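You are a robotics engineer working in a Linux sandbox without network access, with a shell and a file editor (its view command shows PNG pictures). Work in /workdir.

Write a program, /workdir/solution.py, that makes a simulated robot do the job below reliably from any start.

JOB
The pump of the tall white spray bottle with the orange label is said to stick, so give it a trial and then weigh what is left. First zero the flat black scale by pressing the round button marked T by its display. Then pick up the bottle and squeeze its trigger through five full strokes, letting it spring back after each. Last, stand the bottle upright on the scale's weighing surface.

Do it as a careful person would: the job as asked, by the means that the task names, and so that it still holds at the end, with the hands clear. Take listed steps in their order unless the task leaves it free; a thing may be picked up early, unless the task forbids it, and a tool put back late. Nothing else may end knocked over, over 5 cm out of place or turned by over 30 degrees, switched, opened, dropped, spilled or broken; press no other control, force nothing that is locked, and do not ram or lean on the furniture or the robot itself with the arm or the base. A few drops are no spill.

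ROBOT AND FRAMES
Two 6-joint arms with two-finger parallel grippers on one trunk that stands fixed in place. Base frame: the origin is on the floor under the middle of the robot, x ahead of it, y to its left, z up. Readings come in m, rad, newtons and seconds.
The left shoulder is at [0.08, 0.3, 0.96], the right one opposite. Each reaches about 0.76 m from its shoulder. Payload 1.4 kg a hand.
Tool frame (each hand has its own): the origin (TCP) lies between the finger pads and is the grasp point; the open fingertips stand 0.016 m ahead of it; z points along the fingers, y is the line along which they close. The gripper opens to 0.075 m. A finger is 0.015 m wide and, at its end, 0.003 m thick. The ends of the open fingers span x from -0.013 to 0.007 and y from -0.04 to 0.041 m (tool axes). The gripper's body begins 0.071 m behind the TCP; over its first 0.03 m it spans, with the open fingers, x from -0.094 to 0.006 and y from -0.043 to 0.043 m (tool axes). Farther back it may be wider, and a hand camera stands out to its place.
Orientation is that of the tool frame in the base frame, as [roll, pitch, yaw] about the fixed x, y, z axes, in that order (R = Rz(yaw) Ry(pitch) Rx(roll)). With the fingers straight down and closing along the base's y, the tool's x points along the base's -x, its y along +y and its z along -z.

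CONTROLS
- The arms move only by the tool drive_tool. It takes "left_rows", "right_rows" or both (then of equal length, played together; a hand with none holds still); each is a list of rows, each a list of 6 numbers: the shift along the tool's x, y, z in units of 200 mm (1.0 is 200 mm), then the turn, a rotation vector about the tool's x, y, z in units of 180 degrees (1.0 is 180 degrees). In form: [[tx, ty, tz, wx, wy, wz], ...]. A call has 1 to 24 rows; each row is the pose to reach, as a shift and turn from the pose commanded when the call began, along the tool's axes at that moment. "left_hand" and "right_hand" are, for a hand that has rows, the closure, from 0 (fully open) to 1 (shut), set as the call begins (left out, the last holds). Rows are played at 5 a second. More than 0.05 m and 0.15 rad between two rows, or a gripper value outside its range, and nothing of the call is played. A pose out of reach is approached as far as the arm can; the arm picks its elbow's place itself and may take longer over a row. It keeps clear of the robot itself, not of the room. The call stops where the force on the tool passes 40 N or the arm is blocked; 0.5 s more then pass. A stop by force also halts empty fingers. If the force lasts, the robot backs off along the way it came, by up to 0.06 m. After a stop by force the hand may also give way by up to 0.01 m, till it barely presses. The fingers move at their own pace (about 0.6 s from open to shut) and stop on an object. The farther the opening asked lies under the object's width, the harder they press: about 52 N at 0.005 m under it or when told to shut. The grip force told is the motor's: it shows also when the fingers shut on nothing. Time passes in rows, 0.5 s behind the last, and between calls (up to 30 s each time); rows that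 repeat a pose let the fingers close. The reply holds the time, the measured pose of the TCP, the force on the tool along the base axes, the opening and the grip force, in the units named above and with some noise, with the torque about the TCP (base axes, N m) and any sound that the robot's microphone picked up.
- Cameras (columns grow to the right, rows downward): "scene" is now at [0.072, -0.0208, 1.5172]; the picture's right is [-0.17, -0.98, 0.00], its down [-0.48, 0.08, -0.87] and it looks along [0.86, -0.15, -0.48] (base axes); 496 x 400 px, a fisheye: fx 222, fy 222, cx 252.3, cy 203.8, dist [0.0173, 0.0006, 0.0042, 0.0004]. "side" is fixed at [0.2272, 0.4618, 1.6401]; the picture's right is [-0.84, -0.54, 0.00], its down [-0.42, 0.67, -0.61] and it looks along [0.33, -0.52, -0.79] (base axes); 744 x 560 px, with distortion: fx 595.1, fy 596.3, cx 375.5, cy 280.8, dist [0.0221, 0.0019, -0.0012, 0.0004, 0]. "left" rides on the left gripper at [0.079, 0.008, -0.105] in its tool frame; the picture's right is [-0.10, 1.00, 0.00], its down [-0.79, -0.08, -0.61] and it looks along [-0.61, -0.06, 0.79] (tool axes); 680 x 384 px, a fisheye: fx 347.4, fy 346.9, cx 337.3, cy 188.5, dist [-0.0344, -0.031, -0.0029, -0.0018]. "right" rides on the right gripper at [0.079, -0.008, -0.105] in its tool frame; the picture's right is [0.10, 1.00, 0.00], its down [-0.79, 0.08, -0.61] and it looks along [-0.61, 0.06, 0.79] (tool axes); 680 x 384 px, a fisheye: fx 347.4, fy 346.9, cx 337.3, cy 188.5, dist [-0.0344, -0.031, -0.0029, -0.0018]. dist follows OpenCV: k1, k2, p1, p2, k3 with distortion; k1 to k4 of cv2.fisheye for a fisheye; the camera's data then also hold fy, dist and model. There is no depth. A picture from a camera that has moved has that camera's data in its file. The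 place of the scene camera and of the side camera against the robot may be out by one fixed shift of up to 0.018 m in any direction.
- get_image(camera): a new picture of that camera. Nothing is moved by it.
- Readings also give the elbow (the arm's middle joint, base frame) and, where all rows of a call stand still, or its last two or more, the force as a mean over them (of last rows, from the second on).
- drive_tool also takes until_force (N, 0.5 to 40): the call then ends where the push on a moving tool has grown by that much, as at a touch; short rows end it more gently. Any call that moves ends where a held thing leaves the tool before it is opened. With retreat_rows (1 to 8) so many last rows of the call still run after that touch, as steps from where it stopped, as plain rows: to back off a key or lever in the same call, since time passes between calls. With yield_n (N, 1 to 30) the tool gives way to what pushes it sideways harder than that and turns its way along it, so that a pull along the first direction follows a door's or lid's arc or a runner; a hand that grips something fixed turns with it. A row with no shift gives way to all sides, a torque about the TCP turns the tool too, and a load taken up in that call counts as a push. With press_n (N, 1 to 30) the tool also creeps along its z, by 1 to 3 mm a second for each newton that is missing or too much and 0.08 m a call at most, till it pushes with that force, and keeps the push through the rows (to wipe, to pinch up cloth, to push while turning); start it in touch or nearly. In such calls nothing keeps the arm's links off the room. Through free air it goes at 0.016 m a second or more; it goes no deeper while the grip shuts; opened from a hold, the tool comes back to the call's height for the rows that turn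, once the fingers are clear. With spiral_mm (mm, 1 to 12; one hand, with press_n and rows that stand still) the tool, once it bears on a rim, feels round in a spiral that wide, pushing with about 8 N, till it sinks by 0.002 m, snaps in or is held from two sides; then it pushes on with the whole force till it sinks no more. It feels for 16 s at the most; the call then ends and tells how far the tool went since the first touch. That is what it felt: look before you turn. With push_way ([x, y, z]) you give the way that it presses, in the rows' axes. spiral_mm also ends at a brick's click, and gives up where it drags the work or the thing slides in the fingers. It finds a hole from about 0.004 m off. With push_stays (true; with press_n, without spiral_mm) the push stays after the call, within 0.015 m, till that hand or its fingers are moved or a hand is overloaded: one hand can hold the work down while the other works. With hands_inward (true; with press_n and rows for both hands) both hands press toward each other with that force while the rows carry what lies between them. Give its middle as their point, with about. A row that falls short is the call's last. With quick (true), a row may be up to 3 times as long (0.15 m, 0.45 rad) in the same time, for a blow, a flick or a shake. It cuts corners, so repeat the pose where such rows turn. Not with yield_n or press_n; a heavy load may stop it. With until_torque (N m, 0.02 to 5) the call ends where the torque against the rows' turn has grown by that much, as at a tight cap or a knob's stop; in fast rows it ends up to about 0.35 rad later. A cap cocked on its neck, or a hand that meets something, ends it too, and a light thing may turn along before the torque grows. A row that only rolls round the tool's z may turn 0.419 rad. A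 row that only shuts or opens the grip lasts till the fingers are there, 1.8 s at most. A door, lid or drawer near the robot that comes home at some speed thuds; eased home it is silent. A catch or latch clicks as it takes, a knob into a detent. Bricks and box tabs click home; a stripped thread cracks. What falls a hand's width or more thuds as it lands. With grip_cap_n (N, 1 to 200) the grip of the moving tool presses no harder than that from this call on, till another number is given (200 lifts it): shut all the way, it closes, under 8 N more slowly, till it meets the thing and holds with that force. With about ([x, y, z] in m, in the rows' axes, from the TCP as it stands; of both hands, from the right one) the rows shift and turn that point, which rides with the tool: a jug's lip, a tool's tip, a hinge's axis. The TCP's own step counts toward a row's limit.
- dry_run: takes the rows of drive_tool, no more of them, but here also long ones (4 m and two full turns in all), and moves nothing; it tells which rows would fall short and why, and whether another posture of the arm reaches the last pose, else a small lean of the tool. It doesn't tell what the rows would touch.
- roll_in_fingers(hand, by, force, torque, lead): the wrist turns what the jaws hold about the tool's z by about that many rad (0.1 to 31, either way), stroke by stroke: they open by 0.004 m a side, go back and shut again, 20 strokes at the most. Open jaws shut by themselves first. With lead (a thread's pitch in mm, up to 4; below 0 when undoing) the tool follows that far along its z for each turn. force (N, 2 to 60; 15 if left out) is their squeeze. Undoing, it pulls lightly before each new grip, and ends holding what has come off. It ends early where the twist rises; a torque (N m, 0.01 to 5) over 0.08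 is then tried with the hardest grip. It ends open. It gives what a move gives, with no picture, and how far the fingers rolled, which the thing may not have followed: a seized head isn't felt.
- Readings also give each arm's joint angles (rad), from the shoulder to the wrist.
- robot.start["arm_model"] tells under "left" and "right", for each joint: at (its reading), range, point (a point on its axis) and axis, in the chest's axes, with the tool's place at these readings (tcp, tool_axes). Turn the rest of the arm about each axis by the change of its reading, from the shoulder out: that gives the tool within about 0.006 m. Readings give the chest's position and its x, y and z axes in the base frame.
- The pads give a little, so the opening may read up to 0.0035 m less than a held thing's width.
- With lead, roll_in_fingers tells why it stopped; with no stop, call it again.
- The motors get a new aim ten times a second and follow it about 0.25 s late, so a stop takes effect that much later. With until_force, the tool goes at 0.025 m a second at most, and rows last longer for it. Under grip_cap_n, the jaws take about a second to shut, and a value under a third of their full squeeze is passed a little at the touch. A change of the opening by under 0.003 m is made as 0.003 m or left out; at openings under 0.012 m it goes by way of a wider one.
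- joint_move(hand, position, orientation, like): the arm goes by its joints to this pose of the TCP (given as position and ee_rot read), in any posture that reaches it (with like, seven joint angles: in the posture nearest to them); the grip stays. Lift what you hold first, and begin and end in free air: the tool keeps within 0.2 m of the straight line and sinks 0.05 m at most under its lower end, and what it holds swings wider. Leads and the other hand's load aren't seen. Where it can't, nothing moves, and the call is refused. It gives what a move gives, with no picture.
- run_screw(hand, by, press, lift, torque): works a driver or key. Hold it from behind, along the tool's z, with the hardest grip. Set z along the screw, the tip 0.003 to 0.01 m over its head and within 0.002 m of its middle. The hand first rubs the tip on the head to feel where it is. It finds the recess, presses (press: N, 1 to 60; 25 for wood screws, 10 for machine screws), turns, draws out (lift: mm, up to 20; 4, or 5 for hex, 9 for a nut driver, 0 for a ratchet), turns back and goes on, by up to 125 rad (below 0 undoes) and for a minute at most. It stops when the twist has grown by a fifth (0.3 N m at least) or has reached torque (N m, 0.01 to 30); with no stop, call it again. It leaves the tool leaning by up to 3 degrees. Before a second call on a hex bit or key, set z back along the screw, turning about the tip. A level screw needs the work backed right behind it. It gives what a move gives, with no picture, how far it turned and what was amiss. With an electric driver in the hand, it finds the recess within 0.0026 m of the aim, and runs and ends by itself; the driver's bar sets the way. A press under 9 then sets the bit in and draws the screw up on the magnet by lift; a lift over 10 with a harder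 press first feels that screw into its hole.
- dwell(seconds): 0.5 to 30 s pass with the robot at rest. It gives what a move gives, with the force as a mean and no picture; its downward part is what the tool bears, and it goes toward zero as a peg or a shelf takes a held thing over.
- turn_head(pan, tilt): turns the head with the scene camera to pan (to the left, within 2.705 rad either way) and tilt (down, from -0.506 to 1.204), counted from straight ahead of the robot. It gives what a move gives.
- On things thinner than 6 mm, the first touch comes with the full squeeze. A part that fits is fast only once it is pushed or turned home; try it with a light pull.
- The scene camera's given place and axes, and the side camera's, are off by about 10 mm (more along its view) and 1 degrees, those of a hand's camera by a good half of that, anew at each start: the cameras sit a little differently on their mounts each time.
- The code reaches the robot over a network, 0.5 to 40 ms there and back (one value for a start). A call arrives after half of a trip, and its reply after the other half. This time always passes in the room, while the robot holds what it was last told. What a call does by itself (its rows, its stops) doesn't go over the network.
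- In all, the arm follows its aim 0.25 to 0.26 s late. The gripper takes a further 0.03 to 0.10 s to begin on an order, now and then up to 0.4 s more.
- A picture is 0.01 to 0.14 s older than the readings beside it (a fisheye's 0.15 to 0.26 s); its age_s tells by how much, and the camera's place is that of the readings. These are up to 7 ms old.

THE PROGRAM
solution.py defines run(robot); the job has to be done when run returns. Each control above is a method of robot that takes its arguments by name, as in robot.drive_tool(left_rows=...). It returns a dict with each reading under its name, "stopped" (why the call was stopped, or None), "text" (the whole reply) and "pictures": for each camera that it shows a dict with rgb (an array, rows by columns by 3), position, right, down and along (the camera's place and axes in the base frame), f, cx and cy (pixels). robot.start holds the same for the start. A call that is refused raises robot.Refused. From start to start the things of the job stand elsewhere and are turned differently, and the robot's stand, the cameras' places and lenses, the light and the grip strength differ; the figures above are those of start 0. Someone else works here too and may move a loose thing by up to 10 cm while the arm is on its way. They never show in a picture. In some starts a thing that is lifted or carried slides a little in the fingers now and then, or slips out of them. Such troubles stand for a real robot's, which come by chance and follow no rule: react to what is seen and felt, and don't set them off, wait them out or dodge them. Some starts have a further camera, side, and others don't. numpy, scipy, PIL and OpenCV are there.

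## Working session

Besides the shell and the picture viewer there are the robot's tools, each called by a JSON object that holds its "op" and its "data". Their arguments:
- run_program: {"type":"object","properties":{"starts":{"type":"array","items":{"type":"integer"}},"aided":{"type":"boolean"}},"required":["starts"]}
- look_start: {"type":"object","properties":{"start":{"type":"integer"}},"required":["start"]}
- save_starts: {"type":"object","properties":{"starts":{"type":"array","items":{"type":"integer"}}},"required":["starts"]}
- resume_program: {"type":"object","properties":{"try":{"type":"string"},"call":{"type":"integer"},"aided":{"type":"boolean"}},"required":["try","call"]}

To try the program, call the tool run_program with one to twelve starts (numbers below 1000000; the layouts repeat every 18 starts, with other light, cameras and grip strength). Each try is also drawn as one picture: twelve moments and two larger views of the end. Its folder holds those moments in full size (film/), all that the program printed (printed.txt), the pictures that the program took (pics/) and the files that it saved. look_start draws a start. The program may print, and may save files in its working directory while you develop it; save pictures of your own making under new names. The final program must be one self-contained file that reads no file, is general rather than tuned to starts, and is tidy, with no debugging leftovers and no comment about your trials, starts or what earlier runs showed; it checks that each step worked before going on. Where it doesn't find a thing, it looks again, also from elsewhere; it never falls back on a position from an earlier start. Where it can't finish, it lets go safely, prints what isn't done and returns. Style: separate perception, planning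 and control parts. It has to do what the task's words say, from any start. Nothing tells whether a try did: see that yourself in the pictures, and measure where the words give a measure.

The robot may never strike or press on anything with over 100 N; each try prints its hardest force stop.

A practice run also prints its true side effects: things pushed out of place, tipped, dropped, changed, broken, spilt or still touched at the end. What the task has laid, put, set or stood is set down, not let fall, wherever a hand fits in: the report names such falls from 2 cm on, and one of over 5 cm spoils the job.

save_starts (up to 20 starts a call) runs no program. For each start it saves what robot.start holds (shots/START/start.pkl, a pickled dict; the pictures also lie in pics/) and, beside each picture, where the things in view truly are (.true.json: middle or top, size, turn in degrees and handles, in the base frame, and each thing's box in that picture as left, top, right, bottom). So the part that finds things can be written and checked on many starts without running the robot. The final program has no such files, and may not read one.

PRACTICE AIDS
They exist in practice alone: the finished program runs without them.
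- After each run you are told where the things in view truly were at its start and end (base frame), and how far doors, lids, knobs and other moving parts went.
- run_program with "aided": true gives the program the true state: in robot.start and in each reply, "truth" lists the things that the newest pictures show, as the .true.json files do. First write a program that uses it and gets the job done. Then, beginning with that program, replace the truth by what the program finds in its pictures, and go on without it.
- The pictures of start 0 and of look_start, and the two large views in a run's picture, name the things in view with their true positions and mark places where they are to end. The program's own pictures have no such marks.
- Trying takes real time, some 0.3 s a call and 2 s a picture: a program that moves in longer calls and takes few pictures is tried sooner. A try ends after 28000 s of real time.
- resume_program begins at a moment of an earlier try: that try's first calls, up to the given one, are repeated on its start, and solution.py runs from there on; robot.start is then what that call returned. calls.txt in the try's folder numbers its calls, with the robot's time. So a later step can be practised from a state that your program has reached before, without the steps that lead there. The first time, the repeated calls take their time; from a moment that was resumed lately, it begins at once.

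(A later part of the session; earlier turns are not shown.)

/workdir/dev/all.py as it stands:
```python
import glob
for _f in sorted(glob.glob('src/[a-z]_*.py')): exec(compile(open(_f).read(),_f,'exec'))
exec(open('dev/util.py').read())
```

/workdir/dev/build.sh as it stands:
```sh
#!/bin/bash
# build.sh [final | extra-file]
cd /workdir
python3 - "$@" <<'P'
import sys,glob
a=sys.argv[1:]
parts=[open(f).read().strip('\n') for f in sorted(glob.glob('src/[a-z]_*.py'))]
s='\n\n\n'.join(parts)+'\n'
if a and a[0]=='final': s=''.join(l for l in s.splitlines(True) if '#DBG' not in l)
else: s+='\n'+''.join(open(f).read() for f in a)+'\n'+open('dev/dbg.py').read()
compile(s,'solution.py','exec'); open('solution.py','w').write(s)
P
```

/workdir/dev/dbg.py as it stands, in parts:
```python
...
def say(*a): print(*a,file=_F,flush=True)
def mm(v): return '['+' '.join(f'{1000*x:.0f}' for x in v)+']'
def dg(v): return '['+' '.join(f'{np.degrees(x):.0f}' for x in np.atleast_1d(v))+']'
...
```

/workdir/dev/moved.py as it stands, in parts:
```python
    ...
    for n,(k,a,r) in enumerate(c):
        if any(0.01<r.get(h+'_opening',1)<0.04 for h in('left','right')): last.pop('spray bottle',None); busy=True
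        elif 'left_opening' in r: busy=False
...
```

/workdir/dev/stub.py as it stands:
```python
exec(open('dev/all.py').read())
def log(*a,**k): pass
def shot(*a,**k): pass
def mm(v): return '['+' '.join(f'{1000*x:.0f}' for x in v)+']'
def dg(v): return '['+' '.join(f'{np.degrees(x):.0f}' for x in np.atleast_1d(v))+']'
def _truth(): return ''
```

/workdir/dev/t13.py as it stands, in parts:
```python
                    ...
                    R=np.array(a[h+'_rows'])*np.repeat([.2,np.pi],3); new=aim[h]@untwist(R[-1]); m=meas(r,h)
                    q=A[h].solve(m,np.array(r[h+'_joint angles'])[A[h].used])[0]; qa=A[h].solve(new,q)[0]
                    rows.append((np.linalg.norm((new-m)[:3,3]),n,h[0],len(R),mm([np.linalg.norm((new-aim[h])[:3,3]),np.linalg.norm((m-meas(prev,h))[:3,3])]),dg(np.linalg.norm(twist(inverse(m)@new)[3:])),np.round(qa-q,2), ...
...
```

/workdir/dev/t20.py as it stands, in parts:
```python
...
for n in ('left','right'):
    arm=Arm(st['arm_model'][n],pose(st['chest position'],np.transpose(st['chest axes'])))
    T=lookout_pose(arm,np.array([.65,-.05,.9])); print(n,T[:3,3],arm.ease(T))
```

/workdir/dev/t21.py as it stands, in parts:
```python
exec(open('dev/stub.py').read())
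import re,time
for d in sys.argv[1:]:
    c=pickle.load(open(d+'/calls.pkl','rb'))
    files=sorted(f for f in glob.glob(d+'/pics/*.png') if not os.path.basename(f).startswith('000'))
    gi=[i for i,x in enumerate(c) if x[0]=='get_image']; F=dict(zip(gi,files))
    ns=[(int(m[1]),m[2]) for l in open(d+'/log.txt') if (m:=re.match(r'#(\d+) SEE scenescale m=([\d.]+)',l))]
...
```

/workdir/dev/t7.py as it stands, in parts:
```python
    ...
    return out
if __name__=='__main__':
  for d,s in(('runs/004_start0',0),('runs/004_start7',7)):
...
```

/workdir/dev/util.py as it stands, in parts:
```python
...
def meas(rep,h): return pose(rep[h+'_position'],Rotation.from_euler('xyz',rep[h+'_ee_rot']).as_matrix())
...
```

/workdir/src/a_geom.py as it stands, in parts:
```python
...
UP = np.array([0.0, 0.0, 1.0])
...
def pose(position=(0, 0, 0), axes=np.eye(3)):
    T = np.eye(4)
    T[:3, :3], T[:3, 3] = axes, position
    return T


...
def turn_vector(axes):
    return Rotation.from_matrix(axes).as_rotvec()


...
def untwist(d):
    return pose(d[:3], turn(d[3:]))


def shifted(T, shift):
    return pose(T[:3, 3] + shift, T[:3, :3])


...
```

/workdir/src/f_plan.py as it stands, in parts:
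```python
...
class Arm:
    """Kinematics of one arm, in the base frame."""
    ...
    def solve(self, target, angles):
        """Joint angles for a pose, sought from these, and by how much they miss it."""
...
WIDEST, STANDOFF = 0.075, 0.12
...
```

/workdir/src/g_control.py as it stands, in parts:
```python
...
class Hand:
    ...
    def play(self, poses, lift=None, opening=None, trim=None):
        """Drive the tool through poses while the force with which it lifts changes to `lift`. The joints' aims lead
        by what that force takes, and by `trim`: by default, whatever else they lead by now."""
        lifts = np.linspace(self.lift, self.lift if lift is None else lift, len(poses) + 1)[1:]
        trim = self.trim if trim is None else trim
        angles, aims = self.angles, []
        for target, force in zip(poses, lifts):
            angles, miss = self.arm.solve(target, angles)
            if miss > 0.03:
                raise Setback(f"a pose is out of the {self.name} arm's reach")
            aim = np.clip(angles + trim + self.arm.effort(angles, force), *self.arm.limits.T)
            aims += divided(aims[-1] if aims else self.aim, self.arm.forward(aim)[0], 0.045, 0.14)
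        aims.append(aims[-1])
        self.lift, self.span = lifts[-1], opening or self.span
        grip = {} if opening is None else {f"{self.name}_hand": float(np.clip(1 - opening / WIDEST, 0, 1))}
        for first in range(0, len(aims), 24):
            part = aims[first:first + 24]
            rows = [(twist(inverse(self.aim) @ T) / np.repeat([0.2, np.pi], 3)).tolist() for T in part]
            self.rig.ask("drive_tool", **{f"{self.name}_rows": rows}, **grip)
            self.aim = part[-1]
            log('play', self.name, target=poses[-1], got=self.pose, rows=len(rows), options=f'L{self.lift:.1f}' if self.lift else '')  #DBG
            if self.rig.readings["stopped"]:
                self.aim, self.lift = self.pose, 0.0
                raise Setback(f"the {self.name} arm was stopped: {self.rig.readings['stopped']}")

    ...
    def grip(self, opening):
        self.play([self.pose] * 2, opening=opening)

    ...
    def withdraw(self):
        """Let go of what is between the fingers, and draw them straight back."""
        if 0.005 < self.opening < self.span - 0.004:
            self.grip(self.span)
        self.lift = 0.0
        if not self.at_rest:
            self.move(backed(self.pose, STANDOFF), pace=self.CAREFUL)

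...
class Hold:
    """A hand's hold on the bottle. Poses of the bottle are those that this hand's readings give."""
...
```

```bash
cd /workdir && cat > dev/lag.py <<'P'
exec(open('dev/stub.py').read())
def calls(d):
    c=pickle.load(open(d+'/calls.pkl','rb')); st=c[0][2]
    arms={h:Arm(st['arm_model'][h],pose(st['chest position'],np.transpose(st['chest axes']))) for h in('left','right')}
    aim={h:meas(st,h) for h in arms}; last=st
    for n,(k,a,r) in enumerate(c):
        if k=='drive_tool':
            h='left' if 'left_rows' in a else 'right'
            A=[aim[h]@untwist(np.array(x)*np.repeat([.2,np.pi],3)) for x in a[h+'_rows']]
            arm=arms[h]; q0=np.array(last[h+'_joint angles'])[arm.used]; q1=np.array(r[h+'_joint angles'])[arm.used]
            yield dict(d=d,n=n,h=h,A=A,old=aim[h],p0=meas(last,h),p1=meas(r,h),r=r,last=last,arm=arm,q0=q0,q1=q1,a=a)
            aim[h]=meas(r,h) if r['stopped'] else A[-1]
        if 't' in r and k!='get_image': last=r
if __name__=='__main__':
  rows=[]
  for d in sorted(glob.glob('runs/01[0-9]_*')):
    for x in calls(d):
        st=x['r']['stopped']; p=x['p0'] if st else x['p1']; A=x['A'][-1]
        if st:
            import re; i=int(re.search(r'row (\d+)',st)[1]); A=x['A'][i-1]
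        lag=np.linalg.norm((A-p)[:3,3]); ang=np.linalg.norm(turn_vector(A[:3,:3]@p[:3,:3].T))
        if st or lag>0.085:
            q=x['q0'] if st else x['q1']; qa,miss=x['arm'].solve(A,q)
            rows.append((lag,f"{d[5:]} #{x['n']} {x['h'][0]} lag {1000*lag:.0f} ang {ang:.2f} dq {np.round(qa-q,2)} miss {miss:.3f} rows {len(x['A'])} dt {x['r']['t']-x['last']['t']:.1f} {('STOP '+st[15:17]+st.split(':')[1][:16]) if st else ''}"))
  rows.sort(key=lambda r:-r[0])
  print(len(rows))
  for l,t in rows:
    if 'STOP' in t: print(t)
  print()
  for l,t in [r for r in rows if 'STOP' not in r[1]][:14]: print(t)
P
python3 dev/lag.py
```

```text
410
012_start118 #128 l lag 159 ang 0.30 dq [-0.07 -0.28  0.18 -0.19 -0.13  0.04] miss 0.000 rows 5 dt 2.4 STOP 5  the held thing 
015_start315 #341 l lag 137 ang 0.39 dq [-0.   -0.08 -0.07 -0.25 -0.02  0.  ] miss 0.000 rows 4 dt 1.8 STOP 4  the arm was blo
011_start120 #85 l lag 136 ang 0.36 dq [-0.   -0.07 -0.07 -0.23 -0.    0.  ] miss 0.000 rows 4 dt 1.1 STOP 4  the held thing 
012_start118 #99 l lag 134 ang 0.36 dq [-0.   -0.07 -0.06 -0.23 -0.01  0.  ] miss 0.000 rows 4 dt 1.7 STOP 4  the held thing 
012_start113 #85 r lag 134 ang 0.38 dq [-0.   -0.07 -0.07 -0.25 -0.   -0.  ] miss 0.000 rows 4 dt 1.5 STOP 4  the held thing 
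011_start109 #83 l lag 131 ang 0.28 dq [ 0.   -0.09 -0.1  -0.08 -0.   -0.01] miss 0.000 rows 3 dt 1.6 STOP 3  the arm was blo
015_start315 #83 l lag 129 ang 0.37 dq [ 0.   -0.08 -0.05 -0.24 -0.02  0.  ] miss 0.000 rows 4 dt 1.8 STOP 4  the arm was blo
011_start111 #112 l lag 124 ang 0.30 dq [ 0.   -0.09 -0.07 -0.13 -0.01  0.  ] miss 0.000 rows 2 dt 1.6 STOP 2  the held thing 
015_start313 #55 r lag 123 ang 0.36 dq [-0.   -0.07 -0.06 -0.23 -0.01  0.  ] miss 0.000 rows 4 dt 1.8 STOP 4  the arm was blo
015_start315 #248 l lag 121 ang 0.33 dq [ 0.   -0.07 -0.06 -0.18 -0.    0.01] miss 0.000 rows 4 dt 1.8 STOP 4  the arm was blo
015_start315 #181 l lag 120 ang 0.33 dq [-0.   -0.07 -0.07 -0.19 -0.02  0.01] miss 0.000 rows 4 dt 1.8 STOP 4  the arm was blo
015_start315 #310 l lag 120 ang 0.35 dq [-0.   -0.06 -0.07 -0.22 -0.01  0.  ] miss 0.000 rows 4 dt 1.1 STOP 4  the held thing 
015_start313 #249 r lag 120 ang 0.36 dq [-0.   -0.06 -0.07 -0.23 -0.    0.01] miss 0.000 rows 4 dt 1.8 STOP 4  the arm was blo
015_start315 #149 l lag 114 ang 0.31 dq [-0.   -0.07 -0.06 -0.17 -0.02  0.01] miss 0.000 rows 4 dt 1.8 STOP 4  the arm was blo
011_start111 #51 r lag 114 ang 0.34 dq [-0.   -0.05 -0.07 -0.22 -0.01 -0.  ] miss 0.000 rows 4 dt 1.8 STOP 4  the held thing 
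015_start315 #215 l lag 113 ang 0.31 dq [ 0.   -0.07 -0.07 -0.18 -0.01  0.01] miss 0.000 rows 4 dt 1.8 STOP 4  the arm was blo
015_start315 #116 l lag 111 ang 0.31 dq [-0.   -0.07 -0.06 -0.18 -0.02  0.01] miss 0.000 rows 4 dt 1.8 STOP 4  the arm was blo
015_start315 #374 l lag 110 ang 0.29 dq [ 0.   -0.07 -0.06 -0.16 -0.    0.01] miss 0.000 rows 4 dt 1.8 STOP 4  the arm was blo
010_start7 #50 r lag 108 ang 0.27 dq [ 0.   -0.08 -0.09 -0.1  -0.01  0.  ] miss 0.000 rows 2 dt 1.4 STOP 2  the arm was blo
015_start313 #90 r lag 108 ang 0.31 dq [ 0.   -0.06 -0.07 -0.18  0.    0.01] miss 0.000 rows 4 dt 1.8 STOP 4  the arm was blo
012_start113 #147 l lag 106 ang 0.34 dq [ 0.   -0.06 -0.05 -0.22 -0.03  0.  ] miss 0.000 rows 4 dt 1.7 STOP 3  the held thing 
015_start313 #283 r lag 104 ang 0.30 dq [ 0.   -0.06 -0.05 -0.18  0.    0.01] miss 0.000 rows 4 dt 1.7 STOP 4  the held thing 
015_start313 #179 r lag 102 ang 0.29 dq [-0.   -0.06 -0.05 -0.17 -0.    0.01] miss 0.000 rows 4 dt 1.8 STOP 4  the arm was blo
015_start313 #124 r lag 101 ang 0.25 dq [ 0.   -0.06 -0.09 -0.11 -0.01  0.01] miss 0.000 rows 2 dt 1.4 STOP 2  the arm was blo
015_start315 #284 l lag 97 ang 0.28 dq [-0.   -0.06 -0.04 -0.18 -0.01  0.01] miss 0.000 rows 4 dt 1.2 STOP 4  the held thing 
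015_start313 #216 r lag 93 ang 0.18 dq [ 0.01 -0.04 -0.15  0.01  0.01  0.01] miss 0.000 rows 4 dt 1.8 STOP 4  the arm was blo

011_start110 #99 l lag 151 ang 0.37 dq [-0.   -0.09 -0.07 -0.21 -0.   -0.  ] miss 0.000 rows 4 dt 1.4 
015_start308 #99 l lag 148 ang 0.36 dq [-0.   -0.09 -0.07 -0.21  0.   -0.  ] miss 0.000 rows 4 dt 1.4 
011_start110 #100 l lag 144 ang 0.35 dq [ 0.   -0.1  -0.05 -0.2  -0.01  0.  ] miss 0.000 rows 3 dt 1.1 
011_start120 #111 l lag 143 ang 0.37 dq [-0.   -0.08 -0.07 -0.21 -0.01  0.  ] miss 0.000 rows 4 dt 1.3 
011_start120 #112 l lag 141 ang 0.34 dq [-0.   -0.09 -0.08 -0.18 -0.01 -0.  ] miss 0.000 rows 3 dt 1.2 
011_start125 #78 l lag 141 ang 0.36 dq [ 0.   -0.08 -0.08 -0.21 -0.01  0.  ] miss 0.000 rows 4 dt 1.3 
014_start224 #139 l lag 141 ang 0.37 dq [ 0.   -0.09 -0.05 -0.22 -0.    0.  ] miss 0.000 rows 4 dt 1.3 
011_start125 #45 r lag 140 ang 0.35 dq [-0.   -0.09 -0.07 -0.2  -0.01  0.  ] miss 0.000 rows 4 dt 1.3 
012_start118 #126 l lag 139 ang 0.36 dq [-0.   -0.08 -0.06 -0.21 -0.    0.  ] miss 0.000 rows 4 dt 1.4 
011_start110 #98 l lag 138 ang 0.35 dq [-0.   -0.08 -0.06 -0.21 -0.01 -0.  ] miss 0.000 rows 4 dt 1.5 
015_start316 #86 l lag 137 ang 0.33 dq [-0.01 -0.09 -0.07 -0.17 -0.01  0.01] miss 0.000 rows 4 dt 1.5 
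015_start316 #81 l lag 137 ang 0.36 dq [-0.   -0.08 -0.06 -0.21 -0.01  0.  ] miss 0.000 rows 4 dt 1.3 
014_start224 #141 l lag 137 ang 0.35 dq [ 0.   -0.09 -0.06 -0.19 -0.    0.  ] miss 0.000 rows 3 dt 2.2 
011_start125 #47 r lag 137 ang 0.34 dq [-0.   -0.09 -0.07 -0.18 -0.01  0.  ] miss 0.000 rows 2 dt 1.1 
```

```bash
cd /workdir && cat > dev/lag2.py <<'P'
__name__='x'; exec(open('dev/lag.py').read())
for d in sorted(glob.glob('runs/01[0-9]_*')):
    line=''; prev=None
    for x in calls(d):
        st=x['r']['stopped']; A=x['A'][-1]; h=x['h']
        lag0=(x['old']-x['p0'])[2,3]
        lag=(A-x['p0'])[2,3]; cmd=(A-x['old'])[2,3]; act=(x['p1']-x['p0'])[2,3]
        on=0.02<x['last'][h+'_opening']<0.036 and lag>0.075
        if on and (prev or lag0<0.08) and line.count('|')<6:
            line+=f" | {1000*lag:.0f} c{1000*cmd:.0f} a{1000*act:.0f}"+(' '+st.split(':')[1][5:9].upper()+f" o{1000*x['r'][h+'_opening']:.0f}" if st else ''); prev=prev or x['n']
        elif line and not on: print(d[9:].replace('start',''),h[0],prev,line); line=''; prev=None
P
python3 dev/lag2.py
```

```text
13 r 105  | 87 c14 a4 | 97 c14 a5 | 100 c7 a8 | 102 c10 a9 | 126 c33 a10 | 107 c-9 a-4
4 r 52  | 81 c14 a0 | 95 c14 a9 | 95 c10 a4 | 106 c14 a17
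4 r 113  | 93 c20 a1 | 112 c20 a2 | 129 c19 a8 | 140 c18 a14 | 129 c2 a21 | 91 c-16 a-17
4 r 197  | 90 c20 a1 | 109 c20 a2 | 127 c19 a6 | 156 c36 a32 | 124 c0 a11 | 105 c-8 a-7
7 r 48  | 84 c17 a1 | 99 c16 a5 | 105 c11 a-8 ARM  o24
7 r 81  | 88 c18 a1 | 105 c18 a9 | 111 c15 a16
7 r 122  | 94 c21 a1 | 114 c21 a2 | 132 c21 a9 | 137 c13 a18 | 115 c-4 a-9 | 159 c36 a28
109 r 46  | 79 c13 a7 | 84 c13 a5 | 92 c13 a15 | 77 c0 a9
109 l 79  | 86 c20 a1 | 106 c20 a2 | 124 c20 a7 | 136 c19 a12 | 127 c2 a-22 ARM  o24
109 r 119  | 87 c20 a1 | 106 c20 a7 | 118 c19 a11 | 112 c4 a0 | 115 c4 a14 | 93 c-9 a-5
110 r 95  | 77 c23 a0 | 100 c23 a1 | 121 c23 a1 | 143 c22 a7 | 157 c22 a11 | 149 c3 a9
111 r 49  | 79 c18 a1 | 96 c18 a1 | 113 c17 a105 HELD o0
111 r 74  | 77 c18 a1 | 94 c18 a1 | 110 c17 a6 | 122 c17 a14 | 111 c3 a0 | 101 c-10 a27
111 l 107  | 77 c19 a1 | 95 c19 a1 | 113 c19 a10 | 114 c11 a4 | 121 c11 a120 HELD o0
111 r 136  | 81 c19 a1 | 99 c19 a1 | 117 c19 a8 | 127 c18 a9 | 123 c5 a3 | 123 c3 a12
114 r 57  | 76 c14 a1 | 89 c14 a7 | 97 c14 a7 | 96 c6 a8 | 98 c10 a10
114 r 93  | 77 c18 a1 | 94 c18 a1 | 110 c18 a8 | 119 c17 a9 | 112 c2 a2 | 130 c20 a11
120 r 49  | 81 c19 a1 | 100 c19 a1 | 118 c19 a5 | 132 c19 a12 | 125 c5 a3 | 108 c-13 a32
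120 l 83  | 93 c22 a1 | 113 c21 a1 | 133 c21 a130 HELD o0
120 r 108  | 93 c22 a1 | 113 c21 a1 | 133 c21 a6 | 148 c21 a10 | 143 c5 a6 | 140 c3 a19
125 r 42  | 90 c21 a0 | 110 c21 a1 | 130 c21 a5 | 144 c20 a9 | 146 c11 a14 | 102 c-30 a2
125 r 75  | 92 c22 a2 | 112 c21 a1 | 132 c21 a7 | 145 c21 a10 | 140 c5 a10 | 124 c-7 a3
113 r 82  | 84 c19 a0 | 103 c19 a1 | 121 c19 a7 | 133 c19 a131 HELD o0
113 r 110  | 81 c20 a1 | 100 c20 a0 | 119 c20 a3 | 135 c19 a10 | 103 c-23 a22
113 l 145  | 78 c15 a1 | 93 c15 a5 | 103 c15 a100 HELD o0
113 r 174  | 82 c16 a1 | 97 c16 a4 | 109 c15 a11 | 129 c31 a19 | 100 c-10 a-5 | 142 c36 a24
117 r 91  | 86 c17 a1 | 101 c17 a3 | 115 c17 a12 | 116 c12 a12 | 120 c16 a8 | 104 c-8 a-6
118 r 62  | 78 c18 a1 | 96 c18 a1 | 113 c18 a6 | 125 c18 a13
118 l 97  | 90 c21 a1 | 110 c21 a1 | 130 c21 a116 HELD o0
118 l 123  | 92 c22 a0 | 113 c21 a2 | 132 c21 a5 | 148 c21 a15 | 139 c6 a157 HELD o0
118 r 152  | 91 c21 a1 | 111 c21 a1 | 131 c21 a10 | 135 c13 a14 | 117 c-3 a-2 | 159 c41 a33
122 r 71  | 80 c13 a1 | 93 c13 a8 | 97 c13 a12 | 87 c2 a13
122 r 133  | 83 c20 a1 | 101 c20 a1 | 120 c19 a4 | 135 c19 a7 | 138 c11 a12 | 127 c1 a13
201 r 111  | 77 c18 a0 | 95 c18 a1 | 112 c18 a7 | 122 c18 a12 | 107 c-3 a22
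201 r 171  | 87 c16 a1 | 102 c16 a7 | 111 c16 a8 | 130 c27 a13 | 152 c35 a31
206 r 51  | 88 c17 a0 | 104 c17 a6 | 115 c17 a9 | 121 c14 a16 | 80 c-24 a12
206 r 113  | 80 c19 a1 | 98 c19 a1 | 115 c18 a8 | 126 c18 a7 | 130 c12 a11 | 135 c15 a16
219 r 76  | 80 c18 a1 | 97 c18 a1 | 114 c18 a7 | 125 c18 a12 | 115 c1 a24
219 r 122  | 79 c18 a1 | 95 c18 a1 | 112 c17 a1 | 128 c17 a10 | 130 c13 a18 | 115 c2 a1
224 r 70  | 88 c17 a2 | 103 c17 a4 | 116 c17 a9 | 123 c16 a17 | 90 c-16 a15
224 r 136  | 88 c21 a1 | 108 c21 a1 | 128 c20 a2 | 147 c20 a11 | 150 c14 a18 | 123 c-9 a10
306 r 78  | 92 c21 a1 | 112 c21 a1 | 131 c21 a6 | 146 c20 a12 | 138 c4 a14 | 114 c-9 a-4
307 r 47  | 81 c13 a4 | 90 c13 a7 | 91 c9 a23
307 r 80  | 88 c20 a1 | 107 c20 a1 | 126 c20 a7 | 138 c19 a14 | 124 c-0 a14 | 96 c-14 a-17
308 r 96  | 96 c23 a1 | 117 c23 a1 | 139 c22 a6 | 154 c22 a11 | 132 c-11 a18 | 102 c-12 a-12
310 r 58  | 77 c15 a0 | 92 c15 a3 | 104 c15 a7 | 111 c15 a12 | 118 c18 a28
310 r 134  | 84 c16 a1 | 99 c16 a1 | 113 c15 a8 | 120 c15 a16 | 132 c28 a21 | 91 c-19 a-13
311 r 50  | 84 c19 a1 | 102 c19 a1 | 121 c19 a7 | 133 c19 a14 | 106 c-12 a7
311 r 84  | 85 c14 a3 | 96 c14 a7 | 99 c11 a10 | 125 c35 a11 | 148 c35 a34
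312 r 44  | 88 c14 a3 | 98 c14 a6 | 106 c14 a9 | 108 c11 a24
312 r 77  | 92 c18 a2 | 107 c18 a6 | 118 c17 a8 | 125 c15 a20 | 93 c-13 a-7 | 134 c34 a29
313 r 53  | 91 c18 a1 | 107 c18 a4 | 121 c18 a-9 ARM  o24
313 r 88  | 79 c18 a2 | 95 c18 a7 | 107 c18 a-12 ARM  o24
313 r 122  | 80 c18 a2 | 97 c18 a8 | 100 c11 a-13 ARM  o24
313 r 178  | 89 c18 a7 | 101 c18 a-12 ARM  o24
313 r 215  | 75 c19 a1 | 93 c18 a-5 ARM  o24
313 r 247  | 89 c18 a1 | 106 c18 a6 | 118 c18 a-10 ARM  o24
313 r 282  | 88 c18 a4 | 103 c18 a122 HELD o0
315 l 80  | 77 c18 a1 | 94 c18 a1 | 111 c18 a5 | 123 c17 a-10 ARM  o24
315 l 114  | 77 c19 a1 | 94 c18 a5 | 107 c18 a-10 ARM  o24
315 l 147  | 79 c19 a1 | 96 c18 a4 | 110 c18 a-10 ARM  o24
315 l 179  | 86 c19 a1 | 104 c19 a6 | 117 c18 a-11 ARM  o24
315 l 213  | 79 c19 a1 | 97 c19 a5 | 110 c18 a-10 ARM  o24
315 l 246  | 86 c19 a1 | 104 c19 a5 | 117 c19 a-10 ARM  o24
315 l 283  | 76 c19 a1 | 94 c19 a103 HELD o0
315 l 308  | 82 c19 a1 | 100 c19 a1 | 117 c19 a115 HELD o0
315 l 338  | 86 c19 a1 | 103 c19 a2 | 120 c18 a6 | 131 c18 a-12 ARM  o24
315 l 372  | 77 c19 a1 | 95 c19 a7 | 107 c19 a-13 ARM  o24
316 r 42  | 78 c18 a1 | 95 c18 a1 | 112 c18 a7 | 124 c18 a12 | 87 c-25 a19
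316 r 78  | 88 c21 a1 | 107 c21 a1 | 127 c20 a6 | 140 c20 a8 | 144 c12 a21 | 113 c-11 a-8
```

```bash
cd /workdir && cat > dev/lag3.py <<'P'
__name__='x'; exec(open('dev/lag.py').read())
np.set_printoptions(precision=2,suppress=True,linewidth=200)
for d,a,b in [(s.split(':')[0],*map(int,s.split(':')[1:])) for s in sys.argv[1:]]:
    print(d)
    for x in calls('runs/'+d):
        if a<=x['n']<=b:
            h=x['h']; qa,_=x['arm'].solve(x['A'][-1],x['q0']); r=x['r']
            print(x['n'],'aim',qa[1:5],'q',x['q1'][1:5],'dq',(qa-x['q1'])[1:4],'F',np.array(r[h+'_ft_force']),'M',np.array(r[h+'_wrist_torque']),r[h+'_grip_force'],f"dt{r['t']-x['last']['t']:.2f}",(r['stopped'] or '')[28:45])
P
python3 dev/lag3.py 011_start109:80:84 015_start315:80:83 015_start306:78:82; python3 - <<'P'
import pickle
c=pickle.load(open('/workdir/runs/015_start315/calls.pkl','rb')); print(c[83][2]['text'][:900]); print([k for k in c[83][2]]); print(c[0][2]['arm_model']['left']['range'])
P
```

```text
011_start109
80 aim [ 0.61  1.33 -0.94  1.79] q [ 0.65  1.38 -0.74  1.8 ] dq [-0.05 -0.06 -0.2 ] F [-5.3  3.7 -8.1] M [0.05 0.02 0.05] 57.5 dt1.30 
81 aim [ 0.59  1.32 -0.97  1.79] q [ 0.65  1.38 -0.76  1.8 ] dq [-0.06 -0.06 -0.21] F [-3.2  3.2 -9.2] M [0.07 0.09 0.  ] 57.1 dt1.30 
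82 aim [ 0.58  1.31 -1.01  1.79] q [ 0.65  1.37 -0.79  1.8 ] dq [-0.07 -0.06 -0.22] F [-1.8  2.  -9.6] M [ 0.12  0.21 -0.02] 57.1 dt1.40 
83 aim [ 0.56  1.27 -0.88  1.79] q [ 0.65  1.34 -0.64  1.8 ] dq [-0.09 -0.07 -0.23] F [-4.8  2.4 -1.5] M [-0.03 -0.07 -0.05] 57.0 dt1.60 : the arm was blo
84 aim [ 0.64  1.37 -0.68  1.8 ] q [ 0.65  1.35 -0.67  1.81] dq [-0.01  0.01 -0.02] F [ 3.  -1.4 -0.8] M [ 0.16  0.23 -0.05] 56.8 dt0.90 
015_start315
80 aim [ 0.56  1.45 -1.    2.03] q [ 0.61  1.48 -0.84  2.05] dq [-0.04 -0.03 -0.16] F [-0.6  0.3 -5.6] M [0.13 0.09 0.08] 57.8 dt1.40 
81 aim [ 0.55  1.44 -1.03  2.03] q [ 0.61  1.48 -0.84  2.05] dq [-0.06 -0.04 -0.19] F [ 0.3 -0.6 -6.1] M [ 0.01  0.02 -0.03] 57.7 dt1.30 
82 aim [ 0.54  1.43 -1.07  2.03] q [ 0.61  1.48 -0.86  2.05] dq [-0.07 -0.05 -0.21] F [ 2.1 -2.4 -8.4] M [ 0.16  0.09 -0.01] 57.7 dt1.30 
83 aim [ 0.53  1.43 -1.1   2.02] q [ 0.61  1.49 -0.84  2.05] dq [-0.08 -0.06 -0.26] F [-2.7  2.2 -1.1] M [-0.01  0.09 -0.01] 58.5 dt1.80 : the arm was blo
015_start306
78 aim [ 0.61  1.37 -0.81  1.52] q [ 0.65  1.42 -0.64  1.52] dq [-0.04 -0.05 -0.16] F [-3.5  1.7 -7.8] M [-0.08 -0.06  0.02] 52.7 dt1.30 
79 aim [ 0.59  1.36 -0.84  1.52] q [ 0.65  1.42 -0.64  1.52] dq [-0.05 -0.06 -0.2 ] F [-3.2  2.2 -8. ] M [-0.02  0.04  0.05] 52.4 dt1.30 
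80 aim [ 0.58  1.35 -0.88  1.52] q [ 0.65  1.41 -0.66  1.51] dq [-0.07 -0.07 -0.22] F [-3.3  2.6 -9.7] M [0.1  0.18 0.01] 52.0 dt1.40 
81 aim [ 0.57  1.34 -0.92  1.52] q [ 0.65  1.41 -0.7   1.52] dq [-0.08 -0.07 -0.22] F [ -6.1   4.6 -10.6] M [0.09 0.12 0.  ] 52.1 dt1.30 
t: 125.2
left_position: [0.5693, -0.0898, 1.1325]
left_ee_rot: [-0.323, 1.276, -0.614]
left_ft_force: [-2.7, 2.2, -1.1]
left_wrist_torque: [-0.01, 0.09, -0.01]
left_opening: 0.0241
left_grip_force: 58.5
left_joint angles: [0.775, 0.609, 0.0, 1.487, -0.841, 2.047, -0.052]
left_elbow: [0.182, 0.18, 1.177]
right_position: [0.3353, -0.2961, 1.0576]
right_ee_rot: [-3.136, 0.981, -3.121]
right_ft_force: [-0.8, 0.3, -0.8]
right_wrist_torque: [0.01, 0.0, 0.01]
right_opening: 0.0747
right_grip_force: 0.1
right_joint angles: [0.014, -0.674, 0.0, 2.238, 0.595, 1.569, -0.003]
right_elbow: [-0.0852, -0.3021, 1.1662]
left joints allow a turn about the tool's z of: [1.92, -1.92]
chest position: [-0.0001, -0.0001, 0.9599]
chest axes: [[1.0, 0.0, 0.0], [0.0, 1.0, 0.0], [0.0, 0.0, 1.0]]
head pan, tilt: [-0.058, 0.771]
stops so far: 1
stopped in row 4 (left hand): the arm was blocked; the commanded pose is
['stopped', 'text', 't', 'left_position', 'left_ee_rot', 'left_ft_force', 'left_wrist_torque', 'left_opening', 'left_grip_force', 'left_joint angles', 'left_elbow', 'right_position', 'right_ee_rot', 'right_ft_force', 'right_wrist_torque', 'right_opening', 'right_grip_force', 'right_joint angles', 'right_elbow', "left joints allow a turn about the tool's z of", 'chest position', 'chest axes', 'head pan, tilt', 'stops so far', 'stopped in row 4 (left hand)']
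[[-2.58309, 3.01942], [-1.53589, 2.05949], [0.0, 0.0], [0.03491, 3.05433], [-1.53589, 1.53589], [0.03491, 3.10669], [-2.05949, 2.05949]]
```

```bash
cd /workdir && cat > dev/lag4.py <<'P'
__name__='x'; exec(open('dev/lag.py').read())
np.set_printoptions(precision=3,suppress=True,linewidth=200)
for d in sys.argv[1:]:
    print(d)
    for x in calls('runs/'+d):
        h=x['h']; r=x['r']
        if x['a'].get(h+'_hand')==1 and 0.02<r[h+'_opening']<0.036 or r['stopped']:
            qa,_=x['arm'].solve(x['A'][-1],x['q0'])
            print(x['n'],h[0],mm((x['A'][-1]-x['p1'])[:3,3]),dg(turn_vector(x['A'][-1][:3,:3]@x['p1'][:3,:3].T)),(qa-x['q1']),r[h+'_grip_force'],r[h+'_ft_force'],(r['stopped'] or '')[28:45])
P
python3 dev/lag4.py 015_start315 015_start313; python3 - <<'P'
import pickle,glob
for d in sorted(glob.glob('/workdir/runs/01[0-9]_*')):
    c=pickle.load(open(d+'/calls.pkl','rb'))
    g=max(max(r.get('left_grip_force',0),r.get('right_grip_force',0)) for _,_,r in c)
    s=''.join('B' if 'blocked' in r['stopped'] else 'S' for _,_,r in c if r.get('stopped'))
    print(d.split('start')[1],f'{g:.0f}',s,end='; ')
P
```

```text
015_start315
48 r [-3 0 4] [0 -0 0] [ 0.002 -0.013  0.003  0.003 -0.002  0.004] 58.1 [2.7, 0.6, 0.5] 
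76 l [0 -0 -6] [0 0 0] [ 0.001  0.007  0.007 -0.007  0.002 -0.001] 57.7 [-0.5, 0.3, 1.2] 
83 l [-29 25 133] [-16 -17 -1] [-0.001 -0.081 -0.062 -0.26  -0.023 -0.001] 58.5 [-2.7, 2.2, -1.1] : the arm was blo
109 l [3 -2 -23] [2 3 -0] [-0.001  0.017  0.003  0.052 -0.     0.009] 58.2 [-3.5, 2.5, 0.7] 
116 l [-22 19 117] [-13 -14 -1] [-0.003 -0.071 -0.066 -0.2   -0.016  0.005] 58.2 [-2.6, 1.4, -1.2] : the arm was blo
142 l [2 -1 -22] [3 3 0] [-0.003  0.014  0.012  0.036 -0.003  0.001] 57.7 [-2.0, 1.5, 0.9] 
149 l [-23 20 120] [-13 -14 -1] [-0.003 -0.074 -0.071 -0.195 -0.023  0.004] 57.7 [-3.1, 1.4, -1.1] : the arm was blo
174 l [1 -2 -17] [1 2 -0] [ 0.     0.01   0.005  0.038 -0.002  0.011] 57.8 [-3.9, 4.2, 0.0] 
181 l [-24 20 128] [-14 -15 -1] [-0.001 -0.074 -0.075 -0.208 -0.016  0.01 ] 57.9 [-2.9, 3.1, -1.0] : the arm was blo
208 l [4 -1 -25] [3 3 -0] [-0.005  0.019 -0.     0.061 -0.002  0.009] 57.8 [-3.8, 2.5, -0.2] 
215 l [-19 19 120] [-14 -14 -0] [-0.002 -0.067 -0.073 -0.197 -0.006  0.004] 57.6 [-4.6, 4.2, -2.3] : the arm was blo
241 l [1 -1 -20] [3 3 -0] [-0.002  0.009 -0.001  0.061 -0.     0.004] 57.8 [-2.3, 1.4, -0.7] 
248 l [-23 20 127] [-14 -15 -0] [ 0.001 -0.079 -0.073 -0.203 -0.002  0.005] 58.3 [-3.9, 2.6, -1.3] : the arm was blo
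278 l [2 -1 -26] [3 3 0] [-0.001  0.014  0.015  0.045  0.001  0.009] 58.1 [-1.4, 1.8, 0.9] 
284 l [4 -5 -8] [1 2 -1] [-0.     0.008 -0.01   0.04  -0.005  0.012] 39.0 [-0.1, 0.2, -1.5] : the held thing 
304 l [3 -1 -6] [0 0 -0] [-0.003  0.016 -0.011  0.008 -0.003 -0.001] 58.0 [-4.4, 3.7, -0.6] 
310 l [-0 0 2] [-1 -0 -0] [-0.001 -0.    -0.001 -0.006 -0.003  0.005] 42.4 [0.5, -1.3, 0.5] : the held thing 
334 l [3 1 -0] [0 -0 0] [-0.005  0.009 -0.011 -0.003 -0.003 -0.002] 58.2 [-2.8, 3.4, 0.5] 
341 l [-32 29 143] [-17 -18 -1] [-0.002 -0.082 -0.067 -0.284 -0.016 -0.004] 58.2 [-2.9, 2.4, -1.0] : the arm was blo
367 l [2 -2 -27] [3 4 0] [-0.001  0.015  0.005  0.067  0.001  0.011] 58.2 [-2.7, 2.5, 0.4] 
374 l [-22 19 119] [-13 -14 -0] [-0.001 -0.069 -0.074 -0.185 -0.005  0.008] 58.0 [-4.4, 3.2, -2.6] : the arm was blo
015_start313
48 r [2 -1 -6] [-0 1 0] [-0.004  0.007  0.002  0.004 -0.007 -0.002] 56.3 [0.0, -0.1, 1.5] 
55 r [-22 -10 130] [8 -21 0] [-0.003 -0.073 -0.067 -0.246 -0.003 -0.   ] 56.1 [-1.3, 0.9, -1.4] ): the arm was bl
83 r [1 0 -21] [-1 3 -0] [ 0.001  0.018 -0.002  0.048  0.008  0.001] 56.1 [-3.9, -2.1, -0.2] 
90 r [-16 -7 119] [8 -18 -0] [-0.002 -0.063 -0.076 -0.204  0.004  0.008] 55.9 [-1.6, -0.3, -0.6] ): the arm was bl
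117 r [1 2 -20] [-1 4 0] [ 0.003  0.017 -0.002  0.052  0.001 -0.002] 56.1 [-3.6, -1.1, 0.5] 
124 r [-16 -4 113] [7 -17 0] [ 0.001 -0.063 -0.071 -0.188 -0.004  0.003] 56.2 [-2.9, -1.3, -1.4] ): the arm was bl
172 r [1 -1 -25] [-1 5 0] [-0.003  0.017 -0.002  0.073 -0.005  0.006] 56.5 [-3.3, -1.1, 0.0] 
179 r [-16 -7 113] [7 -17 -0] [-0.002 -0.066 -0.062 -0.196  0.002  0.01 ] 55.6 [-2.8, 0.0, -0.8] ): the arm was bl
210 r [1 1 -24] [-3 8 -1] [ 0.005  0.018 -0.071  0.204  0.014  0.005] 55.5 [0.7, 0.9, 1.2] 
216 r [-6 -1 98] [4 -10 -0] [ 0.003 -0.042 -0.16   0.013  0.009  0.004] 56.3 [-1.5, 0.1, -0.9] ): the arm was bl
242 r [5 -0 -11] [-0 1 0] [-0.005  0.022 -0.01   0.015 -0.004  0.003] 56.0 [-6.1, -1.9, -0.5] 
249 r [-19 -9 129] [8 -21 -0] [-0.004 -0.066 -0.066 -0.26  -0.001  0.004] 56.1 [-1.7, -0.3, -0.4] ): the arm was bl
276 r [-2 -0 -27] [-2 5 0] [0.001 0.008 0.018 0.059 0.001 0.005] 56.0 [0.2, 0.2, 1.8] 
283 r [9 3 -19] [-1 4 -0] [-0.001  0.023 -0.011  0.058  0.003  0.006] 41.5 [-0.7, 1.2, -0.1] ): the held thing
13 56 ; 4 55 ; 7 57 B; 109 58 B; 110 54 ; 111 51 SS; 114 56 ; 120 56 S; 125 59 ; 113 61 SS; 117 58 ; 118 54 SS; 122 61 ; 201 51 ; 206 61 ; 219 51 ; 224 61 ; 306 53 ; 307 58 ; 308 54 ; 310 55 ; 311 61 ; 312 56 ; 313 57 BBBBBBS; 315 59 BBBBBBSSBB; 316 54 ; 
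```

```bash
cd /workdir; cat > dev/x1.py <<'P'
class _End(Exception): pass
def _try(f,*a,**k):
    try: f(*a,**k); return True
    except Setback as e: return False
def _lift(self):
    hand,start=self.hand,self.hand.pose; un=self.unloaded
    def down():
        say('DOWN'); _try(hand.play,[start]*8,lift=-1,trim=un); _try(self.check)
    def swift(force,rows,hold):
        poses=[start]*rows
        ok=_try(hand.play,poses,lift=force,trim=un)
        return ok
    for name in ('swift14','long','swift14','steps','swift16'):
        if not self.grips: break
        say('TRIAL',name)
        if name.startswith('swift'): ok=_try(hand.play,[start]*8,lift=float(name[5:]),trim=un)
        elif name=='long':
            _try(hand.play,[start]*6,lift=9,trim=un); ok=_try(hand.play,[start]*20,lift=11.5,trim=un)
        else:
            ok=_try(hand.play,[start]*6,lift=8.5,trim=un)
            for f in np.arange(9,13,.5):
                ok=ok and _try(hand.play,[start]*2,lift=f,trim=un)
        if ok:
            _try(self.check); _try(hand.play,[start]*3,trim=un); _try(hand.play,[shifted(start,.015*UP)]*3,trim=un); _try(self.check)
        down()
    hand.grip(WIDEST); hand.withdraw(); raise _End()
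Hold.lift=_lift
P
dev/build.sh dev/x1.py
```

```text
(no output)
```

{"op": "run_program", "data": {"starts": [315], "aided": true}}

```text
start 315: the program ran to its end; ended at 136 s after 83 calls; force stops 0; side effects: none; picture: runs/016_start315/film.png
truly, at the start (base frame, m): parts scale tare button middle [0.579, 0.095, 0.879], slid to -0.0 (shut 0.0, open 0.002); spray bottle middle [0.591, -0.103, 0.995], turned -137.0 degrees; spray bottle trigger middle [0.618, -0.078, 1.085], turned to -0.0 degrees (shut 0.0, open 20.0); parts scale pan top [0.683, 0.15, 0.878], turned -90.0 degrees; big nut middle [0.6, 0.53, 0.864], turned -50.0 degrees; parts scale middle [0.665, 0.15, 0.869], turned -90.0 degrees; long bolt middle [0.641, 0.581, 0.865], turned 20.0 degrees; big nut middle [0.692, 0.555, 0.864], turned -70.0 degrees; big nut middle [0.71, 0.535, 0.864], turned -90.0 degrees; wire brush middle [0.806, 0.32, 0.88], turned -88.0 degrees; right workbench drawer middle [0.779, -0.319, 0.735], slid to 0.0 (shut 0.0, open 0.544); left workbench drawer middle [0.779, 0.419, 0.735], slid to 0.0 (shut 0.0, open 0.544); cross screwdriver middle [0.825, -0.33, 0.875], turned 98.0 degrees; long bolt middle [0.697, 0.618, 0.865], turned -138.0 degrees; long bolt middle [0.748, 0.568, 0.865], turned -98.0 degrees
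truly, at the end (base frame, m): parts scale tare button middle [0.579, 0.095, 0.879], slid to -0.0 (shut 0.0, open 0.002); spray bottle middle [0.597, -0.087, 0.995], turned 167.0 degrees; spray bottle trigger middle [0.632, -0.096, 1.085], turned to -0.0 degrees (shut 0.0, open 20.0); parts scale pan top [0.683, 0.15, 0.878], turned -90.0 degrees; parts scale middle [0.665, 0.15, 0.869], turned -90.0 degrees; hammer middle [0.848, -0.04, 0.876], turned -93.0 degrees
truly, parts that move: parts scale tare button slides from 0 (shut) to 2 (open) mm: -0 at the start, -0 to 2 on the way, -0 at the end; spray bottle trigger turns from 0 (shut) to 20 (open) degrees: -0 at the start, -0 to -0 on the way, -0 at the end; right workbench drawer slides from 0 (shut) to 544 (open) mm: 0 at the start, 0 to 0 on the way, 0 at the end; left workbench drawer slides from 0 (shut) to 544 (open) mm: 0 at the start, 0 to 0 on the way, 0 at the end; bracket bolt turns from 0 (shut) to 200 (open) degrees: 0 at the start, 0 to 0 on the way, 0 at the end; started nail slides from 0 (shut) to 24 (open) mm: 0 at the start, 0 to 0 on the way, 0 at the end; started screw turns from 0 (shut) to 1656 (open) degrees: 0 at the start, 0 to 0 on the way, 0 at the end
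EXC _End()
calls 83 t=136 cpu=29
```

```bash
cd /workdir && sed -n '/TRIAL/,$p' $(ls -d runs/016*)/log.txt | grep -v "SEE" | sed -E 's/stopped in row ([0-9]+) \([a-z ]*\): ([a-z ]*).*/STOP\1 \2/' | cut -c1-130 | head -70
```

```text
TRIAL swift14
#66 l p=[574 -82 1135] e=[1 -1 2][-0 -1 -0] Fz=-2 o=23.7 L14.0 STOP9 the arm was blocked
DOWN
#67 l p=[575 -81 1134] e=[2 0 1][-0 -1 0] Fz=-3 o=24.1 L-1.0 
#68 held [-3 1 252][-1 -0 -1] TRUE [599 -83] y-13 t0 f0 
TRIAL long
#69 l p=[575 -82 1134] e=[1 -1 0][-1 -1 0] Fz=-1 o=23.7 L9.0 STOP7 the arm was blocked
#70 l p=[572 -79 1133] e=[-2 2 -0][-0 -1 0] Fz=-2 o=23.7 L11.5 STOP21 the arm was blocked
DOWN
#71 l p=[574 -80 1132] e=[0 1 -1][-0 -1 0] Fz=-2 o=24.1 L-1.0 
#72 held [-2 1 251][0 -1 -1] TRUE [599 -81] y-12 t0 f0 
TRIAL swift14
#73 l p=[573 -79 1135] e=[-1 2 2][-1 -2 1] Fz=-6 o=23.7 L14.0 STOP9 the arm was blocked
DOWN
#74 l p=[574 -79 1134] e=[0 2 1][-1 -2 1] Fz=-5 o=24.1 L-1.0 
#75 held [-2 1 250][-1 -1 -1] TRUE [598 -81] y-12 t0 f0 
TRIAL steps
#76 l p=[571 -76 1134] e=[-3 5 0][-1 -1 0] Fz=-3 o=23.7 L8.5 STOP7 the arm was blocked
DOWN
#77 l p=[574 -80 1133] e=[1 1 -0][-0 -1 0] Fz=-4 o=24.1 L-1.0 
#78 held [-2 0 249][-1 -1 -0] TRUE [597 -81] y-12 t1 f0 
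TRIAL swift16
#79 l p=[562 -65 1181] e=[-11 16 48][-5 -7 1] Fz=-8 o=24.1 L16.0 STOP9 the arm was blocked
DOWN
#80 l p=[576 -85 1135] e=[2 -4 1][-1 -1 -1] Fz=-7 o=24.1 L-1.0 
#81 held [-2 1 250][0 -1 -1] TRUE [599 -87] y-13 t1 f0 
#82 l p=[569 -80 1191] e=[-7 4 56][-7 -7 -1] Fz=-2 o=74.7 L-1.0 
#83 l p=[470 -63 1136] e=[7 -2 -4][-0 -3 -0] Fz=-1 o=74.7  
Traceback (most recent call last):
  File "solution.py", line 1488, in run
    try: _run(_R)
         ~~~~^^^^
  File "solution.py", line 1412, in run
    setbacks = 0 if job.attempt(job.advance) else setbacks + 1
                    ~~~~~~~~~~~^^^^^^^^^^^^^
  File "solution.py", line 1398, in attempt
    step()
    ~~~~^^
  File "solution.py", line 1194, in advance
    self.handle_bottle()
    ~~~~~~~~~~~~~~~~~~^^
  File "solution.py", line 1295, in handle_bottle
    hold.lift()
    ~~~~~~~~~^^
  File "solution.py", line 1445, in _lift
    hand.grip(WIDEST); hand.withdraw(); raise _End()
                                        ^^^^^^^^^^^^
<run_path>._End
```

```bash
cd /workdir && cat > dev/lag5.py <<'P'
__name__='x'; exec(open('dev/lag.py').read())
np.set_printoptions(precision=3,suppress=True,linewidth=200)
for d in sorted(glob.glob('runs/00[6-9]_*')+glob.glob('runs/01[0-5]_*')):
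    stopped={}; best={}
    for x in calls(d):
        h=x['h']; r=x['r']
        if stopped.get(h): continue
        if r['stopped']:
            stopped[h]='B' if 'blocked' in r['stopped'] else 'S'; continue
        if np.linalg.norm((x['A'][-1]-x['p1'])[:3,3])<.06: continue
        qa,_=x['arm'].solve(x['A'][-1],x['q1']); dq=abs(qa-x['q1'])
        v=np.r_[dq[1:4],np.linalg.norm((x['A'][-1]-x['p1'])[:3,3]),np.linalg.norm(turn_vector(x['A'][-1][:3,:3]@x['p1'][:3,:3].T))]
        best[h]=np.maximum(best.get(h,0),v)
    print(d[5:].replace('start',''),*[f"{h[0]}{stopped.get(h,' ')}{best[h]}" for h in best])
P
python3 dev/lag5.py
```

```text
006_0 r [0.072 0.064 0.173 0.095 0.289] lS[0.068 0.057 0.202 0.121 0.328]
007_0 r [0.07  0.066 0.162 0.095 0.273]
007_1 l [0.097 0.047 0.213 0.124 0.331]
008_2 r [0.072 0.059 0.159 0.082 0.272]
008_3 rS[0.044 0.059 0.185 0.096 0.287]
008_5 r [0.074 0.069 0.211 0.124 0.345]
009_0 r [0.07  0.067 0.171 0.097 0.294] lS[0.08  0.064 0.216 0.134 0.359]
009_13
009_4 l [0.157 0.11  0.314 0.178 0.58 ]
009_7 r [0.066 0.063 0.195 0.104 0.307] l [0.108 0.119 0.229 0.151 0.365]
009_8 r [0.081 0.068 0.188 0.107 0.301] l [0.086 0.072 0.216 0.127 0.341]
010_13 l [0.082 0.073 0.202 0.131 0.331]
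010_4 r [0.067 0.056 0.185 0.092 0.288] l [0.083 0.144 0.214 0.13  0.345]
010_7 rB[0.058 0.04  0.204 0.098 0.302] l [0.096 0.049 0.216 0.136 0.332]
011_109 lB[0.072 0.062 0.217 0.13  0.351] r [0.06  0.06  0.148 0.08  0.262]
011_110 l [0.098 0.066 0.215 0.151 0.369]
011_111 rS[0.043 0.059 0.187 0.096 0.289] lS[0.082 0.044 0.206 0.113 0.31 ]
011_114 r [0.072 0.057 0.174 0.091 0.285] l [0.087 0.065 0.208 0.128 0.324]
011_120 lS[0.057 0.057 0.193 0.114 0.307] r [0.084 0.069 0.197 0.124 0.335]
011_125 l [0.088 0.076 0.21  0.141 0.362] r [0.092 0.067 0.2   0.14  0.354]
012_113 rS[0.062 0.057 0.21  0.114 0.329] lS[0.053 0.046 0.186 0.09  0.29 ]
012_117 l [0.081 0.068 0.203 0.123 0.313]
012_118 r [0.078 0.06  0.207 0.114 0.329] lS[0.057 0.05  0.196 0.112 0.305]
012_122 r [0.059 0.063 0.174 0.086 0.291] l [0.086 0.068 0.211 0.131 0.353]
013_201 r [0.062 0.063 0.207 0.112 0.329] l [0.082 0.072 0.198 0.126 0.324]
013_206 r [0.071 0.063 0.191 0.107 0.317] l [0.083 0.074 0.211 0.13  0.325]
014_219 r [0.061 0.064 0.212 0.115 0.336] l [0.09  0.067 0.21  0.123 0.329]
014_224 r [0.072 0.068 0.197 0.108 0.322] l [0.091 0.064 0.221 0.141 0.367]
015_306 l [0.083 0.068 0.218 0.137 0.362]
015_307 l [0.085 0.065 0.215 0.13  0.35 ] r [0.063 0.054 0.147 0.084 0.265]
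015_308 l [0.087 0.069 0.215 0.148 0.365]
015_310 r [0.061 0.074 0.195 0.101 0.32 ] l [0.084 0.061 0.217 0.126 0.329]
015_311 r [0.07  0.059 0.213 0.119 0.337] l [0.078 0.071 0.203 0.119 0.31 ]
015_312 l [0.079 0.076 0.208 0.118 0.324] r [0.075 0.058 0.163 0.099 0.301]
015_313 rB[0.057 0.054 0.198 0.105 0.31 ]
015_315 lB[0.067 0.046 0.206 0.11  0.32 ]
015_316 l [0.092 0.071 0.218 0.137 0.357] r [0.064 0.059 0.208 0.113 0.327]
```

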